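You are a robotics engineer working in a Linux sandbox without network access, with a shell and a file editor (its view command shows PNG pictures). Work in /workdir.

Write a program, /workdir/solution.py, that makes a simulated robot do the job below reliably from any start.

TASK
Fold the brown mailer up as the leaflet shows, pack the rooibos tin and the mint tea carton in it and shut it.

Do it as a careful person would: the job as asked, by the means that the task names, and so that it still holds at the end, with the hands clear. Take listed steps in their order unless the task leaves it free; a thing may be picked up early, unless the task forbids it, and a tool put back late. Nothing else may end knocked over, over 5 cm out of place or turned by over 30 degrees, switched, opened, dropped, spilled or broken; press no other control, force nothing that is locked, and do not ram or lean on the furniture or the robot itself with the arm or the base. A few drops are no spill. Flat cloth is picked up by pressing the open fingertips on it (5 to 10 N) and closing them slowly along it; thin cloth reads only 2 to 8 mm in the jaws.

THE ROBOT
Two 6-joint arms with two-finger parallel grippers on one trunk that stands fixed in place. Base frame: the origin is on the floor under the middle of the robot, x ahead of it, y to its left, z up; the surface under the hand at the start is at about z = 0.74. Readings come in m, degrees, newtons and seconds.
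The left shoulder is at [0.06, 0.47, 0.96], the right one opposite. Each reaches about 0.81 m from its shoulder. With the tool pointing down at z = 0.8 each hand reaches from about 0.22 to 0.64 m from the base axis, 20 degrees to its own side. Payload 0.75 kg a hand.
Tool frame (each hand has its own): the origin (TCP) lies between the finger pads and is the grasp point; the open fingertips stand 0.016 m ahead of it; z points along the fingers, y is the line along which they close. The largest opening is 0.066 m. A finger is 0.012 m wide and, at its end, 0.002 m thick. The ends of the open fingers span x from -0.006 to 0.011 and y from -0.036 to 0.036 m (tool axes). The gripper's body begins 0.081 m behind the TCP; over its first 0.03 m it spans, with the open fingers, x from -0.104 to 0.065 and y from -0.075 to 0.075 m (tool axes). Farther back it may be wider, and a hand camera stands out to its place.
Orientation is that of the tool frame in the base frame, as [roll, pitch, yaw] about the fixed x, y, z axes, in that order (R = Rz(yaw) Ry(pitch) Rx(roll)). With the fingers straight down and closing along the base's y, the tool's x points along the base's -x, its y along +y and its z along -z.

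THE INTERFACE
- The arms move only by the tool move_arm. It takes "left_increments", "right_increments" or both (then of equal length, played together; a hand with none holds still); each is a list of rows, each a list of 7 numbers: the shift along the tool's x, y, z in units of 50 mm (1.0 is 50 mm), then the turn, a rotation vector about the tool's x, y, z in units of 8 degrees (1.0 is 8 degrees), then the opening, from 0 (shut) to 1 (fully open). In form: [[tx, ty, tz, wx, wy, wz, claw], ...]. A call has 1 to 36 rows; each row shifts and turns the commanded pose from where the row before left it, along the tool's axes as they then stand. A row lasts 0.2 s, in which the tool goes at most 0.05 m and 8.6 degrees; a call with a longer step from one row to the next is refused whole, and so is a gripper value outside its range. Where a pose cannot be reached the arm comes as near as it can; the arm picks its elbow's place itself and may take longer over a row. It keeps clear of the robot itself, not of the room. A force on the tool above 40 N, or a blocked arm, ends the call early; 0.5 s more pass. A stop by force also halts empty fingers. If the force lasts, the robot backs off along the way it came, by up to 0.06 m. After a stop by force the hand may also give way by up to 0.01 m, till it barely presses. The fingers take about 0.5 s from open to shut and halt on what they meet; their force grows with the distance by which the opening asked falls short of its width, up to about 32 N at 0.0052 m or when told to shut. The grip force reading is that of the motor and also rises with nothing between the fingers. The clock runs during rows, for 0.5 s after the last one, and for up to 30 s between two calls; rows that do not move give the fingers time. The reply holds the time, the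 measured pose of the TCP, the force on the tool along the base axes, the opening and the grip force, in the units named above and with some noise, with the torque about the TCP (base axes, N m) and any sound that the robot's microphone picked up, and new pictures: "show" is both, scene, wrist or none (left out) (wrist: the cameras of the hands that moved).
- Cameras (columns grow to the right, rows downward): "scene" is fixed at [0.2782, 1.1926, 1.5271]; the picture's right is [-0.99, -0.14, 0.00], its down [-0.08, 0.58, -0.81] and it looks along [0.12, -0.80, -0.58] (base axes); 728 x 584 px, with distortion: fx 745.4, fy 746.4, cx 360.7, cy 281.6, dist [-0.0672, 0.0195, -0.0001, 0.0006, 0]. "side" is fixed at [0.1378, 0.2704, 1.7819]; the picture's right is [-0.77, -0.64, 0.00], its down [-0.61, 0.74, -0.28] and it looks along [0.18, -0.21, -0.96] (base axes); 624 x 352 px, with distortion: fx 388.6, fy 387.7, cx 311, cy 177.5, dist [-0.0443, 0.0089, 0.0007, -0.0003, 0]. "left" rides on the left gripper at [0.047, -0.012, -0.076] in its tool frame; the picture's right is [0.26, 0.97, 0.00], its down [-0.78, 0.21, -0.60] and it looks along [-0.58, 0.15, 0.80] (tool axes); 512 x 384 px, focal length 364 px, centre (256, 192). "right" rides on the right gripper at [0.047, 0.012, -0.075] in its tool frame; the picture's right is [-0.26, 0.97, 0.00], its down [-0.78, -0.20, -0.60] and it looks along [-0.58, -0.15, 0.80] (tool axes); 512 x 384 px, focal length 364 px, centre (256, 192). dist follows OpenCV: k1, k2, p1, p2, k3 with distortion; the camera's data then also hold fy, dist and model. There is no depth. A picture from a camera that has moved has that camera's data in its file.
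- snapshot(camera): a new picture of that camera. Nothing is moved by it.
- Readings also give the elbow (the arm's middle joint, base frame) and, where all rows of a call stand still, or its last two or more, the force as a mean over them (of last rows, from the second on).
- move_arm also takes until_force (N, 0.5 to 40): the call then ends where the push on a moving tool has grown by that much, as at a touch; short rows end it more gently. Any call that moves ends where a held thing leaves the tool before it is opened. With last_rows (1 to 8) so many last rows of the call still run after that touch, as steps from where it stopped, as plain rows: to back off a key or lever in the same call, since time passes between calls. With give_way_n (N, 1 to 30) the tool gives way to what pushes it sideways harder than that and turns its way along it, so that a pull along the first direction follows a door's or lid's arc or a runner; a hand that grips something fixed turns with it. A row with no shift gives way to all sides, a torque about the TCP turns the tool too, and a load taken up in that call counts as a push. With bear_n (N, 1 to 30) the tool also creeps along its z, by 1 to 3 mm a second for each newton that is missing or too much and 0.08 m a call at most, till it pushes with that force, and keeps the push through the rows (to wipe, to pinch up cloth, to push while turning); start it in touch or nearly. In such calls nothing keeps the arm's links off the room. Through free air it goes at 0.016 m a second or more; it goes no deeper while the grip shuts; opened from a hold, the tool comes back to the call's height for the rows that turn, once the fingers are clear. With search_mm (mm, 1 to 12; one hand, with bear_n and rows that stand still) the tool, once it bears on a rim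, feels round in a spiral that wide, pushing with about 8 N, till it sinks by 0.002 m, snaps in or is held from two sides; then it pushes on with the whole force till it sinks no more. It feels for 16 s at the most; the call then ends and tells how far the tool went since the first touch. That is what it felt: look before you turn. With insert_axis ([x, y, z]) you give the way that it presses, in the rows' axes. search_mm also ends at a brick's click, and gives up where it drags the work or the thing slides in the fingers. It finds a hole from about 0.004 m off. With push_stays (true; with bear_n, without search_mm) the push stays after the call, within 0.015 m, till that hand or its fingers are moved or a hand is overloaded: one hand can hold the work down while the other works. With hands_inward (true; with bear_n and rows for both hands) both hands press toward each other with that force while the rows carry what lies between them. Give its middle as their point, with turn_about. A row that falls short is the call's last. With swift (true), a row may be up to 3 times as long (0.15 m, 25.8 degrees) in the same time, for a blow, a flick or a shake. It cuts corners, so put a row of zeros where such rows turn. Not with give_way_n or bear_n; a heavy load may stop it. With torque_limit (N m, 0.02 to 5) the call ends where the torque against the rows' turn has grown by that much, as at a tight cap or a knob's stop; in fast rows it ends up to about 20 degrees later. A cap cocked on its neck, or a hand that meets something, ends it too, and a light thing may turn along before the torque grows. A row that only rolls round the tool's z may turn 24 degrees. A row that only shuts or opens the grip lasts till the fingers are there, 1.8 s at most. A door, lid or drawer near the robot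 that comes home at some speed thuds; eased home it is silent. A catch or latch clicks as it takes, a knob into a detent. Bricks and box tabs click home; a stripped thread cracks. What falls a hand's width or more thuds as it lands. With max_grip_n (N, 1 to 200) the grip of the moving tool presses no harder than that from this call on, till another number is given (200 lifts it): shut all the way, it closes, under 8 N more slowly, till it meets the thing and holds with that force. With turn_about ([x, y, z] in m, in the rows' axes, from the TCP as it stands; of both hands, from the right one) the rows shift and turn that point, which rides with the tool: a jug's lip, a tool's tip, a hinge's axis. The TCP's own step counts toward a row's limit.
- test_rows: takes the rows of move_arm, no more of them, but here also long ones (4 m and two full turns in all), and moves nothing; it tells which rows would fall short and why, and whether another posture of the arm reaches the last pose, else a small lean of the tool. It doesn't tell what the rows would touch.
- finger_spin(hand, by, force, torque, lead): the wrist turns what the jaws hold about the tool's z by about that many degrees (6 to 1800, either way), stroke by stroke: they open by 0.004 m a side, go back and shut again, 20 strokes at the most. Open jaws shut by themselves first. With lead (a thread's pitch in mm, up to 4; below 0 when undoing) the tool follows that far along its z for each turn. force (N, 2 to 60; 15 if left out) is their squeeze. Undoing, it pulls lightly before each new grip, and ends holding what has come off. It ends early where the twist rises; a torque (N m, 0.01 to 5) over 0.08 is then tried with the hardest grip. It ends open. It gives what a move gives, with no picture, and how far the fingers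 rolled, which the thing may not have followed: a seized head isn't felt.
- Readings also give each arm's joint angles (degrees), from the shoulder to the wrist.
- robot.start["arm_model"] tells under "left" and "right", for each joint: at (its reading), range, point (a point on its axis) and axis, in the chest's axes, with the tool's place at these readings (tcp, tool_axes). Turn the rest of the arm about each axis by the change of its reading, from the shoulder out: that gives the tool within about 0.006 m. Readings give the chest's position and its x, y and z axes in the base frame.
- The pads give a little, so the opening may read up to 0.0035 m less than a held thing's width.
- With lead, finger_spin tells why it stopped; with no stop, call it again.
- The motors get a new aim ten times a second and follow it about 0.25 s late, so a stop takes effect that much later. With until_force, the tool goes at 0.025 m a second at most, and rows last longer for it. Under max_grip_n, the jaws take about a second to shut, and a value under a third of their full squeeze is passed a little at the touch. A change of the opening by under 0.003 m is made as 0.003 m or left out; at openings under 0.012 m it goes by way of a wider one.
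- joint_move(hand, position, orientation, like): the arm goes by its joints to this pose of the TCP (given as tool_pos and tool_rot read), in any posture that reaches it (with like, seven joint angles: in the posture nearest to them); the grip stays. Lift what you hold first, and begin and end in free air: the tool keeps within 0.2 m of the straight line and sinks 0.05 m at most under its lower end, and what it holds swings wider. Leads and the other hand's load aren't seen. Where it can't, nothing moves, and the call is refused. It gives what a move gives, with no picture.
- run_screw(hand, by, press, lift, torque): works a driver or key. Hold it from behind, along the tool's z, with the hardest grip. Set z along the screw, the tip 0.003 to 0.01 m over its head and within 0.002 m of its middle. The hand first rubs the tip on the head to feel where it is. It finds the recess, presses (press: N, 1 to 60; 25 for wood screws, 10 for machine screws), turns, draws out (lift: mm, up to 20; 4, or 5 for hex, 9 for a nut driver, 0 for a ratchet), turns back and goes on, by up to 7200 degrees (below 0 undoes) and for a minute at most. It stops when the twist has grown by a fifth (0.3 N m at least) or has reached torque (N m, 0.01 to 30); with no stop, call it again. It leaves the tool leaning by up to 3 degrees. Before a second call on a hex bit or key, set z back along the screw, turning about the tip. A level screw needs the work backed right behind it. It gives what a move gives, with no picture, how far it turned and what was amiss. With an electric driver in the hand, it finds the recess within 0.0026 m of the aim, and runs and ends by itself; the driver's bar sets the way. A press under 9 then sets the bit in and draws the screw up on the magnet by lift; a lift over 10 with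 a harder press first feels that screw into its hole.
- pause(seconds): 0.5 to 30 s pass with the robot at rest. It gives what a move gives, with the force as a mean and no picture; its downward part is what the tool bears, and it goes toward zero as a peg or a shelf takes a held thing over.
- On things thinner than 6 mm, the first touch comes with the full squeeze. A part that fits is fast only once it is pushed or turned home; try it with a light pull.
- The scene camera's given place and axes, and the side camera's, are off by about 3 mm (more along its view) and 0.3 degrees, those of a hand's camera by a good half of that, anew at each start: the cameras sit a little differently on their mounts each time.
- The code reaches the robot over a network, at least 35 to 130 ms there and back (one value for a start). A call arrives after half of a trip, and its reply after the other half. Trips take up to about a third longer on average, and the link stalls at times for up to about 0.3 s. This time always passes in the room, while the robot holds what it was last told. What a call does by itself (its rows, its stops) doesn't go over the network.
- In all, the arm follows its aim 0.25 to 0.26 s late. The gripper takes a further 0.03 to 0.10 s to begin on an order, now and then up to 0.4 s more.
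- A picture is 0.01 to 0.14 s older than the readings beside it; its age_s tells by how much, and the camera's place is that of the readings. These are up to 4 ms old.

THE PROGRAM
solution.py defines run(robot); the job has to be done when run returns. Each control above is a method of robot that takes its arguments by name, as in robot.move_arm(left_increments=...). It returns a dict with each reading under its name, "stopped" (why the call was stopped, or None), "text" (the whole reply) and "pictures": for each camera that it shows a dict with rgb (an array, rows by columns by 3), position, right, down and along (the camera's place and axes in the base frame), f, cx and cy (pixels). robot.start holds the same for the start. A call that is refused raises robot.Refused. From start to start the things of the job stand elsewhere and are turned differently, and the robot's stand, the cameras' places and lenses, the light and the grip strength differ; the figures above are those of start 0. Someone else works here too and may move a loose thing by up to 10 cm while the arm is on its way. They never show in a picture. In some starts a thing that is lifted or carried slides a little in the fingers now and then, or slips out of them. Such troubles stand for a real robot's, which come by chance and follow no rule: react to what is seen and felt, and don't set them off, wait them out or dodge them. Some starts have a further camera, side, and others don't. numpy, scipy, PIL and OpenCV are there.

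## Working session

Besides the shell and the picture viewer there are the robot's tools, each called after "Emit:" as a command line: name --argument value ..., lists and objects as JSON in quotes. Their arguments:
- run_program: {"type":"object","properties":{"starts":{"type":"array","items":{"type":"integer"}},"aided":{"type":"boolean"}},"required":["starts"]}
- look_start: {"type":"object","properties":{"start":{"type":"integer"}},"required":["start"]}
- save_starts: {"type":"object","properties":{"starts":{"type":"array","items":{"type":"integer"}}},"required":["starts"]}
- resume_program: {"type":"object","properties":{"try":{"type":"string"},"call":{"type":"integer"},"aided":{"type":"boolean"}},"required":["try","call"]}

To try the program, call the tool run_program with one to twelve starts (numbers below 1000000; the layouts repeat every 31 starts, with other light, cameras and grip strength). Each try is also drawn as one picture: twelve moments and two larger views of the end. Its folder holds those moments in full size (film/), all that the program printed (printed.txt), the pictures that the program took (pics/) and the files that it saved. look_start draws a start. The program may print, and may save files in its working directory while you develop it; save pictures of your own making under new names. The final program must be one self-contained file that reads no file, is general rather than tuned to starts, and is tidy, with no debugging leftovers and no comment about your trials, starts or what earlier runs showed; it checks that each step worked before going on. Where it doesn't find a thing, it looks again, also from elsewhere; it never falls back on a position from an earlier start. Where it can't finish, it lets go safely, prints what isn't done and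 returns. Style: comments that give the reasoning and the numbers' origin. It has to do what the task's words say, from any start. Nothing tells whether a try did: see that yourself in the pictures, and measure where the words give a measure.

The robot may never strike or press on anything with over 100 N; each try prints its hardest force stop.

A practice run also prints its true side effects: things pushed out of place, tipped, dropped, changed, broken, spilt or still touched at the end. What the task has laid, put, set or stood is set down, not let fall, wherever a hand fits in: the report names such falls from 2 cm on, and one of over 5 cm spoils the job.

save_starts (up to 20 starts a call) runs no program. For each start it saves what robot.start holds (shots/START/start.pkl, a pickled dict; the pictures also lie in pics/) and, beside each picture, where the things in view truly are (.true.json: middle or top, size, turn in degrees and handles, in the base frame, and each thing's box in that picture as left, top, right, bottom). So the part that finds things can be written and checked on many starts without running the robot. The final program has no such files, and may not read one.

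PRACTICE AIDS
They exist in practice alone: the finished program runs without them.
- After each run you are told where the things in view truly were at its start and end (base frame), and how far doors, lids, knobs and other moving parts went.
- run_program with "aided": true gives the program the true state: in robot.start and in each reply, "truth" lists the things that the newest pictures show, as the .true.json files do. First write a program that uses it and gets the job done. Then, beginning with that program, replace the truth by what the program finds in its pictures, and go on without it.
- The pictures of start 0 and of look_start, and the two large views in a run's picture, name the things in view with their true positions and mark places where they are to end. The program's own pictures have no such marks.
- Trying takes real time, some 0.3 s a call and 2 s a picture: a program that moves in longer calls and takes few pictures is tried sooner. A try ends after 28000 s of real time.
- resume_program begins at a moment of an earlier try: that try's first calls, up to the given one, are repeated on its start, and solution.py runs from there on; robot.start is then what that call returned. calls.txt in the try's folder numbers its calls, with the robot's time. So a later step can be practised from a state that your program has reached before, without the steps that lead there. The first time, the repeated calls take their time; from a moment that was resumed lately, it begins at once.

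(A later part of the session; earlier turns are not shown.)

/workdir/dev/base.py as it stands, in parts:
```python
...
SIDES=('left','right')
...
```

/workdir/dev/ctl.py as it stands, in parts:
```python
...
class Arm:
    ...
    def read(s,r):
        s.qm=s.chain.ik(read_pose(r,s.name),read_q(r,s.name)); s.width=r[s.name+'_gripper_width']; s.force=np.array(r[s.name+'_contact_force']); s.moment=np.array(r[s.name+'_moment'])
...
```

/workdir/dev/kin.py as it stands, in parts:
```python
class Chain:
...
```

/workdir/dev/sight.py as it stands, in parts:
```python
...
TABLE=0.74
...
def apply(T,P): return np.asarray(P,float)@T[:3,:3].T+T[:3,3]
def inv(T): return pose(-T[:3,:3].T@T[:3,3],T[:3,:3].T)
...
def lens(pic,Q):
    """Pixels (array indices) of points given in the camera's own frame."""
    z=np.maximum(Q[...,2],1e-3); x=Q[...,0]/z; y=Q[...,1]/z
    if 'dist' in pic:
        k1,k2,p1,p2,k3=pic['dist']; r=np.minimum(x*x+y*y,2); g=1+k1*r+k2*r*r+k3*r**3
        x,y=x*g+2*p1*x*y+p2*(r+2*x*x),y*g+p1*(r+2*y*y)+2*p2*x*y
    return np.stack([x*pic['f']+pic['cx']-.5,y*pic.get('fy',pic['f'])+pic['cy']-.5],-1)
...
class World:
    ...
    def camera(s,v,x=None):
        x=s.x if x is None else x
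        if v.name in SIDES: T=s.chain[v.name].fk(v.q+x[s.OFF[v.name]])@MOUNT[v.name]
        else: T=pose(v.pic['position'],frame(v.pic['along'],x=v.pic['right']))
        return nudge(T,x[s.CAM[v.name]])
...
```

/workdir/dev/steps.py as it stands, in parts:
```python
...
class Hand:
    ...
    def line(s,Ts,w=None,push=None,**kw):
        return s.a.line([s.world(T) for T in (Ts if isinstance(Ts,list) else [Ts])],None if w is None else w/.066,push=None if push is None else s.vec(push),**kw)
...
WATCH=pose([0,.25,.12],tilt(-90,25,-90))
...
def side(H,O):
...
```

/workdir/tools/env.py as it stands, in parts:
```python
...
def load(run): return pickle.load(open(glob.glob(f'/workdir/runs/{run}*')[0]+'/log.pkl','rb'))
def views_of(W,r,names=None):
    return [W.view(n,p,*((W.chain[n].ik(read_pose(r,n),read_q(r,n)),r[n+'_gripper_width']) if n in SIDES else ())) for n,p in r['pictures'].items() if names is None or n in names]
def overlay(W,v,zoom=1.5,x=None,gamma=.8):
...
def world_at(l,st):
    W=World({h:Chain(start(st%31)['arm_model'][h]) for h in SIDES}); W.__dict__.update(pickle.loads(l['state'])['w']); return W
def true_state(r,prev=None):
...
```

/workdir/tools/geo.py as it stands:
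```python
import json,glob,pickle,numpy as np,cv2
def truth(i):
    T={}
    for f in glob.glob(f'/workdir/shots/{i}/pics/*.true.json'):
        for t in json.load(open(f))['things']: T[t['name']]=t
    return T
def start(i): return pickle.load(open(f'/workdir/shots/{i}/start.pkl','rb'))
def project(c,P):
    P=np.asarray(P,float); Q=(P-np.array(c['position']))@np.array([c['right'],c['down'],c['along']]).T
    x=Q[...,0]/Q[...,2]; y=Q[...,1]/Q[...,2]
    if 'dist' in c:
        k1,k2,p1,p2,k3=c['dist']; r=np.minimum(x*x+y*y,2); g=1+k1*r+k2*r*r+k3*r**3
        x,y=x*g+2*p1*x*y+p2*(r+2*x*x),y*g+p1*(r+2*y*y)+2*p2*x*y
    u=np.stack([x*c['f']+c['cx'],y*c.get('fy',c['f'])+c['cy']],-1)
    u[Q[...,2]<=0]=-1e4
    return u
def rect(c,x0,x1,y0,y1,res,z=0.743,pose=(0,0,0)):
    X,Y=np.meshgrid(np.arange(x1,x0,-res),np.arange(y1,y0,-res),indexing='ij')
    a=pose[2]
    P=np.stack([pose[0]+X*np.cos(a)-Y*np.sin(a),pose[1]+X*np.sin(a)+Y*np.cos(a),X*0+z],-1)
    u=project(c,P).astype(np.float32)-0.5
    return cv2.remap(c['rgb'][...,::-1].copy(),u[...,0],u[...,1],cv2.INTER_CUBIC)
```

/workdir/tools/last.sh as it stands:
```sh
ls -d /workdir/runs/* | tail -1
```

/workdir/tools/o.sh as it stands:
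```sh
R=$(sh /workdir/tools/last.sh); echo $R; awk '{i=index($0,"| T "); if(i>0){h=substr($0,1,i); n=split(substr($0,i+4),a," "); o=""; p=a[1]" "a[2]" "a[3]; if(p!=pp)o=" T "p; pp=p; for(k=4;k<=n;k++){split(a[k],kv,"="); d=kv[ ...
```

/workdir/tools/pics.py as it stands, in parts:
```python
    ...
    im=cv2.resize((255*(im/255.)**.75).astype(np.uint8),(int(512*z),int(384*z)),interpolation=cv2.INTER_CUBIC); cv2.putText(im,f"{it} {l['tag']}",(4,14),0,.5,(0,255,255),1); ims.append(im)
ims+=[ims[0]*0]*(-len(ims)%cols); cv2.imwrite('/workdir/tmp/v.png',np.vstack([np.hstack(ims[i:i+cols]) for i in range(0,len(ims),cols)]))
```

Emit:
resume_program --try "063_start18" --call 41 --aided true

```text
start 18: the program ran to its end; ended at 487 s after 121 calls; force stops 0; side effects: none; picture: runs/064_start18/film.png
truly, at the start (base frame, m): brown mailer middle [0.304, -0.007, 0.741], turned -88.0 degrees; rooibos tin middle [0.378, 0.31, 0.749], turned -57.0 degrees; brown mailer inside top [0.308, -0.006, 0.743], turned -88.0 degrees; mint tea carton middle [0.396, -0.294, 0.749], turned 32.0 degrees; brown mailer right back ear middle [0.396, -0.123, 0.741], turned to 0.0 degrees (shut 90.0, open 0.0); brown mailer right wall top middle [0.311, -0.171, 0.741], turned to 0.0 degrees (shut 90.0, open 0.0); brown mailer right inner wall middle [0.312, -0.206, 0.741], turned to 0.0 degrees (shut 90.0, open 0.0); brown mailer right outer wall middle [0.31, -0.137, 0.741], turned to -0.0 degrees (shut 90.0, open 0.0); brown mailer right lid wing middle [0.483, -0.11, 0.741], turned to 0.0 degrees (shut 90.0, open 0.0); brown mailer right front ear middle [0.223, -0.13, 0.741], turned to -0.0 degrees (shut 90.0, open 0.0); brown mailer left inner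 wall middle [0.296, 0.192, 0.741], turned to 0.0 degrees (shut 90.0, open 0.0); brown mailer back wall middle [0.392, -0.003, 0.741], turned to -0.0 degrees (shut 90.0, open 0.0); brown mailer left wall top middle [0.298, 0.158, 0.741], turned to 0.0 degrees (shut 90.0, open 0.0); brown mailer left back ear middle [0.386, 0.117, 0.741], turned to 0.0 degrees (shut 90.0, open 0.0); brown mailer left outer wall middle [0.299, 0.123, 0.741], turned to -0.0 degrees (shut 90.0, open 0.0); brown mailer lid middle [0.479, 0.0, 0.741], turned to -0.0 degrees (shut 90.0, open 0.0)
truly, at the end (base frame, m): brown mailer middle [0.412, -0.002, 0.741], turned -93.0 degrees; rooibos tin middle [0.378, 0.31, 0.749], turned -57.0 degrees; mint tea carton middle [0.396, -0.294, 0.749], turned 32.0 degrees; brown mailer right lid wing middle [0.467, -0.115, 0.86], turned to -0.0 degrees (shut 90.0, open 0.0); brown mailer left lid wing middle [0.477, 0.105, 0.86], turned to 2.5 degrees (shut 90.0, open 0.0); brown mailer right wall top middle [0.408, -0.097, 0.804], turned to 91.4 degrees (shut 90.0, open 0.0); brown mailer left wall top middle [0.417, 0.093, 0.805], turned to 87.4 degrees (shut 90.0, open 0.0); brown mailer right outer wall middle [0.407, -0.1, 0.773], turned to 89.6 degrees (shut 90.0, open 0.0); brown mailer left outer wall middle [0.417, 0.096, 0.773], turned to 89.6 degrees (shut 90.0, open 0.0); brown mailer right inner wall middle [0.408, -0.093, 0.773], turned to 87.9 degrees (shut 90.0, open 0.0); brown mailer right back ear middle [0.44, -0.099, 0.772], turned to 89.6 degrees (shut 90.0, open 0.0); brown mailer right front ear middle [0.376, -0.095, 0.772], turned to 89.6 degrees (shut 90.0, open 0.0); brown mailer left front ear middle [0.385, 0.094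, 0.772], turned to 90.0 degrees (shut 90.0, open 0.0); brown mailer left inner wall middle [0.417, 0.089, 0.774], turned to 91.9 degrees (shut 90.0, open 0.0); brown mailer left back ear middle [0.449, 0.091, 0.772], turned to 89.9 degrees (shut 90.0, open 0.0); brown mailer lid middle [0.472, -0.005, 0.859], turned to -1.4 degrees (shut 90.0, open 0.0)
truly, parts that move: brown mailer right back ear turns from 90 (shut) to 0 (open) degrees: 0 at the start, -17.6 to 172 on the way, 89.6 at the end; brown mailer right wall top turns from 90 (shut) to 0 (open) degrees: 0 at the start, -0.3 to 98 on the way, 91.4 at the end; brown mailer right inner wall turns from 90 (shut) to 0 (open) degrees: 0 at the start, -0.2 to 108.9 on the way, 87.9 at the end; brown mailer right outer wall turns from 90 (shut) to 0 (open) degrees: -0 at the start, -0 to 90.8 on the way, 89.6 at the end; brown mailer right lid wing turns from 90 (shut) to 0 (open) degrees: 0 at the start, 0 to 0.2 on the way, -0 at the end; brown mailer right front ear turns from 90 (shut) to 0 (open) degrees: -0 at the start, -27.3 to 172 on the way, 89.6 at the end; brown mailer left inner wall turns from 90 (shut) to 0 (open) degrees: 0 at the start, -0.1 to 109.1 on the way, 91.9 at the end; brown mailer back wall turns from 90 (shut) to 0 (open) degrees: -0 at the start, -0 to 89.1 on the way, 89.1 at the end
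```

```bash
cd /workdir; sh tools/o.sh 200 150 | grep -v "behind\| over \| out \|wait\|CLOSE\|come"
```

```text
/workdir/runs/064_start18
#42 aside l -98 143 106 e 3 0 1 F 6 -8 -3 w66 | #42 aside r -67 -230 108 e 0 0 -1 F 8 4 -6 w30 | 
#43 watch l 0 249 120 e 0 -1 0 F 8 -4 -5 w66 | #43 watch r 1 -250 120 e 1 0 0 F -9 -2 1 w66 | T 438 -1 -5 bearL=-17 bearR=-17 wingL=3
    look [(250, 349), (283, 463)] [437.5  -2.7  -4.9]
    est front=15 back=84 lid=-4 wingL=4
#45 press r 27 -45 18 e 1 -3 0 F 9 13 18 w66 | T 438 -2 -5
#47 under l -118 68 32 e -7 -2 -3 F -13 8 -3 w11 | T 443 -5 -6 front=23
#48 a92 l -65 78 63 e 5 4 0 F -4 -2 5 w12 | T 445 -7 -7 front=87
#49 a124 l -47 79 45 e -4 4 -13 F -10 5 5 w11 | front=116
#50 a150 l -33 77 36 e -7 3 -8 F -17 16 23 w12 | T 446 -7 -7 fearL=-12 fearR=-12 front=142
#54 back l -77 72 62 e 3 -1 1 F 0 0 -6 w12 | fearL=-12 fearR=-12 front=87
#55 up l -94 112 141 e 1 -1 -1 F 4 -7 -3 w12 |
#56 lift r 30 -43 93 e 4 -1 1 F 1 0 -5 w66 | T 446 -7 -7
#57 watch l 1 249 120 e 1 -1 0 F -8 2 2 w66 | #57 watch r 0 -251 120 e 0 -1 0 F 8 3 -4 w66 |
    look [(272, 409), (182, 358)] [444.8  -8.5  -7.4]
    est front=85 back=82 lid=-3 wingL=4
#59 press r -15 -21 18 e 0 -1 -1 F -6 -9 17 w66 |
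#60 drag r -50 -21 19 e -2 -3 -1 F 13 10 7 w66 | 
#61 off l 49 246 120 e 1 0 0 F 10 -3 -4 w66 | #61 off r -11 -19 41 e 4 1 2 F 5 6 -5 w66 | T 410 -2 -3 back=80
    look [(49, 77), (129, 322)] [410.2  -2.2  -3.4]
    est front=85 back=82 lid=-4 wingL=4
#62 press r -15 -21 18 e 0 -1 -2 F 2 2 25 w66 |
    lever 1.02
#63 level r -16 -23 18 e -1 -2 -1 F 10 17 12 w65 | 
    lever -0.65
#64 level r -16 -22 18 e -1 -2 -2 F -9 -11 24 w66 | 
#67 sweep l -56 137 30 e 0 -1 -2 F -7 6 4 w50 | fearL=47 front=89
#68 sweep l -42 92 49 e 2 0 -1 F -6 6 4 w50 | fearL=110 front=82
#69 pinch l -56 92 49 e 1 0 -1 F 7 -3 -1 w5 | fearL=172 front=91
#73 sweep l 59 139 32 e 3 1 0 F 11 -3 -9 w50 | back=86 bearL=41
#74 sweep l 46 94 45 e 2 -1 -1 F -7 5 5 w50 | back=80 bearL=112
#75 pinch l 58 95 47 e 1 0 1 F -10 5 6 w4 | back=85 bearL=172
#77 watch l 1 249 120 e 1 -1 0 F 10 -2 -3 w66 |
#78 leave r 0 -249 120 e 0 1 0 F 9 3 -4 w66 |
#79 watch l 1 250 120 e 1 0 0 F 4 -1 -5 w66 | #79 watch r 0 -251 119 e 0 -1 -1 F 9 4 -4 w66 |
    look [(260, 363), (241, 388)] [409.4  -3.3  -3.5]
    est front=87 back=87 lid=-3 fearL=94 bearL=94 wingL=4
#81 press l -14 20 18 e 1 0 -1 F 3 -3 25 w66 |
    lever -0.49
#82 level l -15 21 18 e 0 1 -1 F 10 -15 11 w65 | 
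    lever 0.49
#83 level l -15 21 18 e 0 1 -1 F -9 12 25 w66 | 
#86 sweep r -55 -138 31 e 0 0 -1 F -7 -3 4 w50 | fearR=47
#87 sweep r -42 -93 50 e 2 -1 0 F -4 -6 4 w50 | fearR=109 front=83
#88 pinch r -57 -93 49 e 0 -1 -1 F 8 8 -6 w3 | fearR=172 front=89
#92 sweep r 57 -140 30 e 2 -2 -1 F 9 2 -9 w50 | back=88 bearR=42
#93 sweep r 46 -95 47 e 1 0 1 F -8 -5 5 w50 | back=81 bearR=110
#94 pinch r 56 -95 48 e -1 0 2 F -10 -4 6 w4 | T 411 -2 -3 back=88 bearR=172
#96 watch r 0 -250 120 e 0 0 0 F 10 2 -4 w66 |
#97 lift l -12 18 42 e 3 -2 2 F 1 -1 -5 w66 |
#98 shift l -5 46 40 e 3 0 1 F 9 -10 -4 w0 |
#99 press l -6 48 18 e 2 2 -1 F 13 -14 22 w0 | T 410 -2 -3
    look [(40, 50)] [407.8  -0.8  -2.5]
    est front=87 back=84 lid=-3 fearL=94 bearL=94 wingL=4 fearR=99 bearR=98
#101 feel r -15 -196 20 e 0 -2 -1 F -10 -16 7 w66 | T 410 0 -3
    edge at [ 0.4 -1.8 -0.6]
#102 pry r -15 -160 80 e 0 5 3 F 0 0 -4 w66 | T 410 1 -3 back=86 innerR=15
#103 free r -15 -199 78 e 0 1 1 F 9 6 -4 w66 |
    look [(55, 74)] [407.6  -0.2  -2. ]
    est front=87 back=84 lid=-3 fearL=94 bearL=94 wingL=4 fearR=100 bearR=98 topR=4 innerR=11
#104 under r -4 -236 18 e 2 -4 -1 F -9 -11 6 w0 | T 410 1 -2 innerR=13
#105 raise3 r -9 -159 98 e 1 -1 0 F -6 -4 4 w0 | innerR=31 outerR=48 topR=11
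#106 raise5 r -8 -107 94 e 2 0 3 F -6 -4 7 w62 | innerR=24 outerR=88 topR=7
#107 raise6 r -8 -101 91 e 2 0 5 F -6 -7 10 w62 | innerR=30 outerR=91 topR=13
#108 ridge6 r -10 -95 81 e 0 2 -1 F -4 -3 10 w62 | innerR=35 topR=50
#109 ridge10 r -11 -93 78 e -1 3 -3 F -4 -4 14 w62 | innerR=25 topR=70
#110 ridge14 r -11 -92 76 e -1 2 -5 F -4 -7 18 w62 | innerR=17 topR=91
#111 ridge18 r -11 -92 75 e -1 2 -3 F -7 -10 27 w62 | T 410 2 -2 innerR=14
#113 off r -11 -188 114 e -1 1 0 F 6 2 -9 w62 | innerR=18 outerR=52 topR=53
#114 cage r 12 -166 96 e 0 0 1 F -6 -4 3 w66 |
#115 roll3 r 21 -100 68 e 1 0 2 F -6 -8 4 w66 | innerR=26 outerR=71 topR=84
#116 roll4 r 21 -84 69 e 2 -1 3 F -4 -8 4 w47 | outerR=82 topR=79
#117 roll6 r 19 -84 48 e 2 2 5 F -4 -6 6 w32 | bearR=90 fearR=90 front=89 innerR=45 outerR=89 topR=98
#118 centre r 19 -89 46 e 1 4 4 F -3 -4 3 w32 | innerR=54
#119 pinch r 18 -88 46 e 0 4 4 F 3 7 6 w18 | innerR=68 topR=95
#120 up0 r 17 -88 47 e 0 7 3 F -3 -3 1 w18 | T 409 2 -2
#121 up8 r 18 -90 49 e 0 6 5 F -3 3 -11 w14 | T 410 2 -2 innerR=89 topR=80
#122 up14 r 20 -91 51 e 3 4 7 F -3 -2 -16 w8 | T 411 2 -1 front=87 innerR=109 topR=71
#123 down r 20 -91 50 e 2 4 6 F 6 11 16 w8 | T 411 2 -2
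#124 leave l -3 162 129 e 2 -1 1 F 8 -7 -2 w0 | TILT2 innerR=105 topR=75
#125 lean-3 r 19 -91 49 e 2 3 5 F -2 -4 13 w8 | innerR=102 topR=78
#126 lean-6 r 19 -90 49 e 2 3 5 F -2 -5 13 w9 |   ODD {'heard': 'click, click'}
T 411 2 -2 back=85 bearL=98 bearR=90 fearL=98 fearR=90 front=87 innerR=100 outerR=90 topR=80 wingL=3
#127 home r 19 -90 48 e 2 2 3 F -4 -8 14 w12 | innerR=87 topR=93
#128 open r 20 -90 51 e 2 2 6 F -1 -2 -4 w35 | back=88
#130 watch l 1 249 121 e 1 -1 1 F 9 -4 -4 w66 | #130 watch r -1 -250 120 e -1 0 0 F 10 4 -4 w66 |
    look [(261, 406), (221, 557)] [410.2  -1.4  -1.8]
    est front=88 back=88 lid=-3 fearL=93 bearL=94 wingL=4 fearR=89 bearR=86 outerR=92 topR=115 innerR=87
#132 press r -8 -50 17 e 0 -4 -2 F 8 10 21 w0 |
    look [(35, 42)] [409.7   0.7  -1.9]
    est front=88 back=88 lid=-3 fearL=93 bearL=94 wingL=4 fearR=89 bearR=86 outerR=92 topR=115 innerR=87
#134 feel l -14 197 20 e 1 3 -1 F -9 17 10 w66 |
    edge at [ 1.1 -1.  -0.2]
#135 pry l -13 161 79 e 2 -5 2 F 0 2 -4 w66 | T 411 0 -2 innerL=48 outerL=4 topL=14
#136 free l -14 198 79 e 1 -3 2 F 8 -6 -4 w66 | innerL=23
    look [(44, 70)] [410.6  -0.4  -2.3]
    est front=88 back=88 lid=-3 fearL=93 bearL=94 wingL=4 topL=5 innerL=18 fearR=89 bearR=86 outerR=92 topR=115 innerR=87
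#137 under l -4 230 19 e 2 -2 0 F -7 4 5 w0 |
#138 raise3 l -9 156 97 e 1 -1 -1 F -6 3 4 w0 | innerL=39 outerL=48 topL=9
#139 raise5 l -7 105 93 e 3 -1 2 F -5 4 7 w62 | innerL=30 outerL=90 topL=5
#140 raise6 l -5 100 90 e 5 -1 4 F -6 6 8 w62 | innerL=41 topL=14
#141 ridge6 l -9 94 81 e 1 -4 -1 F -6 5 11 w62 | innerL=39 topL=54
#142 ridge10 l -9 93 79 e 1 -4 -3 F -4 6 14 w62 | innerL=26 topL=71
#143 ridge14 l -9 92 77 e 1 -3 -4 F -7 10 21 w62 | fearL=102 innerL=24 topL=90
#144 ridge18 l -9 92 76 e 1 -2 -2 F -6 14 28 w62 | innerL=22
#146 off l -9 187 115 e 1 -2 2 F 6 -2 -8 w62 | fearL=98 innerL=24 outerL=52
#147 cage l 13 165 95 e 1 -1 0 F -6 5 2 w66 | topL=53
#148 roll3 l 22 99 67 e 2 -1 2 F 0 1 5 w66 | innerL=34 outerL=72 topL=78
#149 roll4 l 21 83 68 e 2 0 1 F -4 7 4 w46 | outerL=85 topL=75
#150 roll6 l 21 84 47 e 3 -3 4 F -5 7 6 w32 | T 411 -1 -3 fearL=93 front=89 innerL=43 outerL=90 topL=99
#151 centre l 20 87 46 e 3 -5 3 F -3 5 3 w32 | innerL=50
#152 pinch l 19 89 46 e 1 -3 3 F 7 -13 -7 w18 | T 411 -1 -2 fearL=89 innerL=65 lid=-2 topL=96
#153 up0 l 18 89 46 e 0 -6 2 F -6 6 3 w18 | T 410 0 -2
#154 up8 l 18 89 47 e 1 -6 3 F -3 -2 -13 w18 | innerL=67
#155 up14 l 23 91 53 e 6 -5 9 F -2 1 -13 w10 | T 413 -1 -4 TILT1 innerL=109 topL=70
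#156 down l 22 92 49 e 4 -3 5 F 5 -8 18 w9 | T 412 -1 -3 innerL=105 topL=75
#157 leave r -8 -167 129 e 0 1 1 F 8 6 -3 w0 | T 413 -1 -3 TILT2 innerL=102 topL=78
#158 lean-3 l 22 91 49 e 4 -3 4 F -3 8 16 w8 |   ODD {'heard': 'click, click'}
T 413 -1 -3 back=88 fearL=90 fearR=90 front=88 innerL=100 innerR=88 outerL=90 outerR=90 topL=80 topR=92 wingL=2
#159 home l 21 90 48 e 4 -2 3 F -3 10 14 w11 | T 412 -1 -3 innerL=92 topL=88
#160 open l 21 88 50 e 3 -4 5 F 2 -2 -4 w35 | T 412 -2 -3 topR=91
#162 watch l 1 249 121 e 1 -1 1 F 7 -4 -2 w66 | #162 watch r 0 -250 120 e 0 0 0 F 8 4 -4 w66 | bearL=90
    look [(270, 480), (249, 553)] [411.6  -3.5  -2.9]
    est front=88 back=89 lid=-3 fearL=100 bearL=96 wingL=4 outerL=89 topL=82 innerL=95 fearR=88 bearR=88 outerR=92 topR=116 innerR=87
```

```bash
cd /workdir
cat > tmp/a3.py <<'EOF'
exec(open('/workdir/tools/env.py').read())
import json,collections
names=collections.Counter()
for s in range(31):
    T={}
    for f in glob.glob(f'/workdir/shots/{s}/pics/*.true.json'):
        d=json.load(open(f)); d=d if isinstance(d,list) else d.get('things',d)
        for t in d: T[t['name']]=t
    for n in T: names[n]+=1
    f=lambda n:(f"{T[n]['centre'][0]*1e3:4.0f} {T[n]['centre'][1]*1e3:5.0f} {T[n]['yaw']:5.0f}" if n in T else '      -        ')
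    lf=[n for n in T if not n.startswith(('brown','rooibos','mint'))]
    print(s,'side' if glob.glob(f'/workdir/shots/{s}/pics/*side.png') else '    ',f('brown mailer'),'|',f('rooibos tin'),'|',f('mint tea carton'),'|',[(n,f(n)) for n in lf])
    if s==0: print([(n,T[n].get('size')) for n in T if not n.startswith('brown')])
EOF
python3 tmp/a3.py
```

```text
0 side  282   124   -98 |  331   430   171 |  333  -242    -3 | []
[('rooibos tin', [0.08, 0.05, 0.018]), ('mint tea carton', [0.086, 0.046, 0.018])]
1 side  319   -58  -105 |  275   240    85 |  474  -326    26 | []
2 side  322   -33   -61 |  361   340    55 |  502  -291    86 | []
3 side  276   -98  -118 |  405   172   -31 |  392  -418   130 | []
4 side  312   -30  -113 |  482   321  -158 |  253  -307  -173 | []
5 side  319   -59   -86 |  387   291    49 |  462  -340    59 | []
6 side  307    -7   -73 |  368   352    49 |  287  -315   172 | []
7 side  330    35  -118 |  230   249    11 |  245  -286    89 | []
8 side  336   -42  -116 |  239   307    78 |  342  -293    42 | []
9 side  299    -2   -82 |  412   345    14 |  445  -300   177 | []
10 side  374   -91   -69 |  345   251    -3 |  341  -385   109 | []
11 side  354    94   -83 |  331   455  -171 |  400  -228   -47 | []
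12 side  324  -135  -124 |  475   134   116 |  320  -421   -47 | [('thick post', ' 355  -648   -90')]
13 side  292     3  -104 |  378   350    60 |  375  -289   169 | []
14 side  298    42  -121 |  253   346   160 |  378  -339  -125 | []
15 side  375  -126  -102 |  425   180    27 |  453  -420   146 | []
16 side  327   -76   -75 |  401   263   117 |  439  -484    57 | [('thick post', ' 355  -598   -90'), ('thin post', ' 299  -598   -90')]
17 side  361    -8   -57 |  352   271   124 |  422  -300  -146 | []
18 side  304    -7   -88 |  378   310   -57 |  396  -294    32 | []
19 side  344  -124  -110 |  310   145  -112 |  455  -421   -29 | [('thick post', ' 355  -648   -90'), ('thin post', ' 299  -648   -90')]
20 side  354   120   -69 |  436   439    22 |  393  -224    28 | []
21 side  324   -55   -96 |  338   246  -173 |  456  -327   -73 | []
22 side  292   -39   -72 |  452   313  -122 |  443  -437    72 | [('thick post', ' 305  -548   -90')]
23 side  354     8   -88 |  506   273  -129 |  276  -292   -69 | []
24 side  327   -25  -120 |  235   390   -20 |  335  -406  -157 | []
25 side  325   105  -108 |  403   470  -167 |  332  -321    45 | []
26 side  360  -132   -98 |  296   188     3 |  542  -437  -166 | []
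27 side  271     2   -65 |  294   313   172 |  477  -262   -79 | []
28 side  295   -32   -88 |  349   355  -101 |  440  -235  -109 | []
29 side  305    89  -114 |  305   388   151 |  328  -229    -1 | []
30 side  377  -146  -103 |  321   265    64 |  473  -399  -134 | []
```

```bash
cd /workdir; cat > tmp/a4.py <<'EOF'
exec(open('/workdir/tools/env.py').read())
ims=[]
for s in (0,3,7,12,20,27):
    r=start(s); im=r['pictures']['scene']['rgb'][...,::-1].copy(); im=cv2.resize(im,(520,417),interpolation=cv2.INTER_AREA); cv2.putText(im,str(s),(5,18),0,.7,(0,255,255),2); ims.append(im)
cv2.imwrite('/workdir/tmp/v.png',np.vstack([np.hstack(ims[:3]),np.hstack(ims[3:])]))
EOF
python3 tmp/a4.py
```

```text
(no output)
```

View /workdir/tmp/v.png

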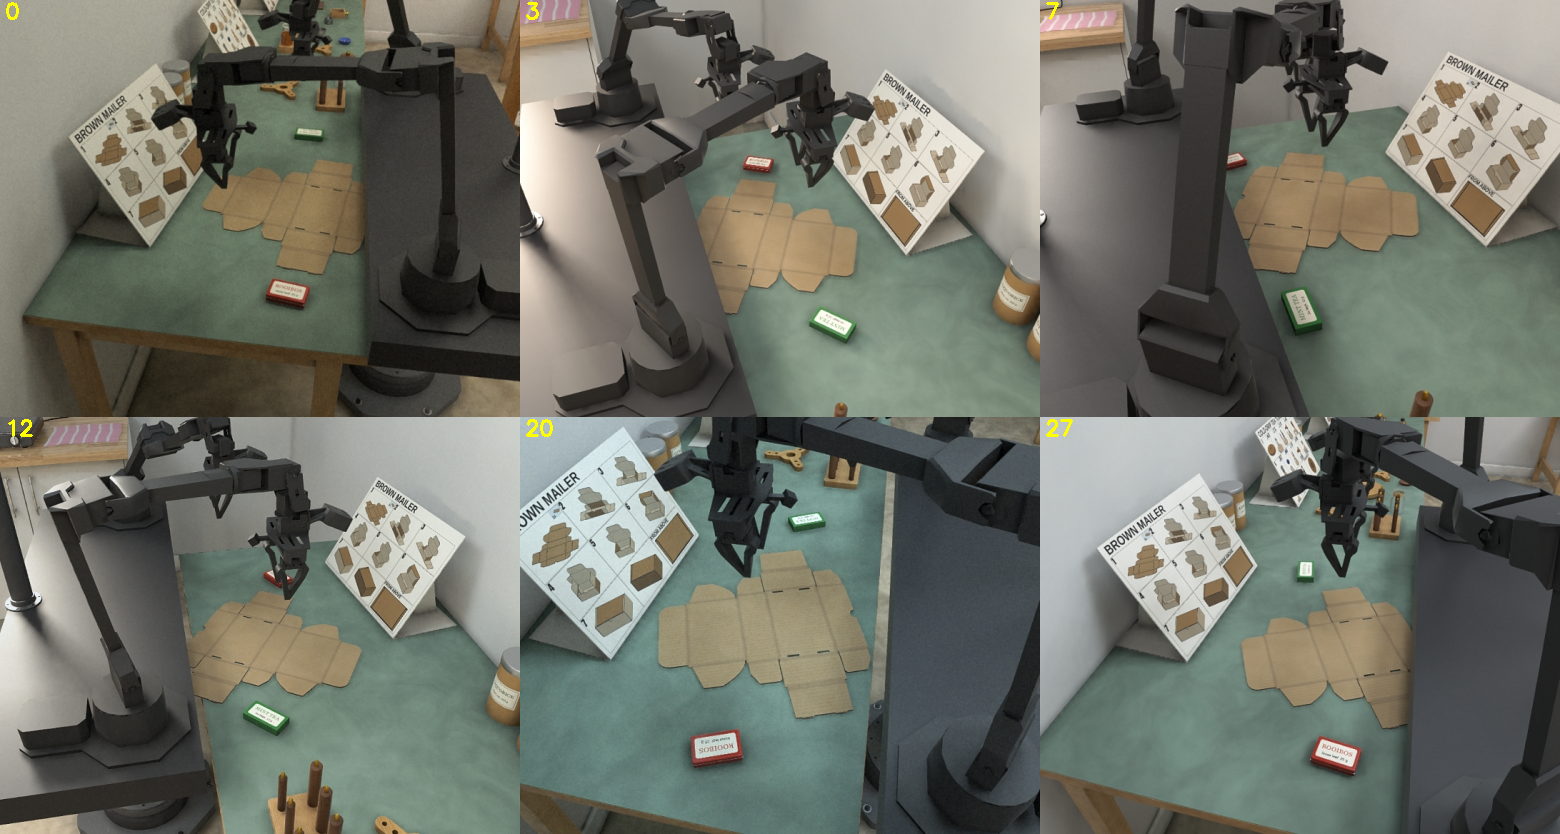

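```bash
cd /workdir; cat > tmp/a4.py <<'EOF'
exec(open('/workdir/tools/env.py').read())
ims=[]; res=.005
for s in range(31):
    r=start(s); W=World({h:Chain(r['arm_model'][h]) for h in SIDES}); V={v.name:v for v in views_of(W,r)}
    Xg,Yg=np.meshgrid(np.arange(.85,.1,-res),np.arange(.75,-.75,-res),indexing='ij'); out=np.zeros(Xg.shape+(3,),np.uint8); got=np.zeros(Xg.shape,bool); best=np.zeros(Xg.shape)
    for n in ('side','scene','left','right'):
        if n not in V: continue
        v=V[n]; Q=apply(inv(W.camera(v)),np.stack([Xg,Yg,Xg*0+TABLE],-1)); u=lens(v.pic,Q).astype(np.float32); u[Q[...,2]<.03]=-9
        im=cv2.remap(v.pic['rgb'][...,::-1].copy(),u[...,0],u[...,1],cv2.INTER_LINEAR); lab=cv2.remap(v.label,u[...,0],u[...,1],cv2.INTER_NEAREST)
        sc=(im.max(2)>0)*1+(im.max(2)>90)*1+(lab!=0)*2.; k=sc>best; out[k]=im[k]; best[k]=sc[k]
    for y in (.5,.4,.3,0,-.3,-.4,-.5): cv2.line(out,(int((.75-y)/res),0),(int((.75-y)/res),150),(0,255,255) if abs(y)==.5 else (120,120,120),1)
    cv2.line(out,(0,50),(300,50),(0,0,255),1); cv2.putText(out,str(s),(2,14),0,.5,(0,255,255),1); ims.append(out)
ims+=[ims[0]*0]*4; cv2.imwrite('/workdir/tmp/v.png',np.vstack([np.hstack(ims[i:i+5]) for i in range(0,35,5)]))
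EOF
python3 tmp/a4.py
```

```text
(no output)
```

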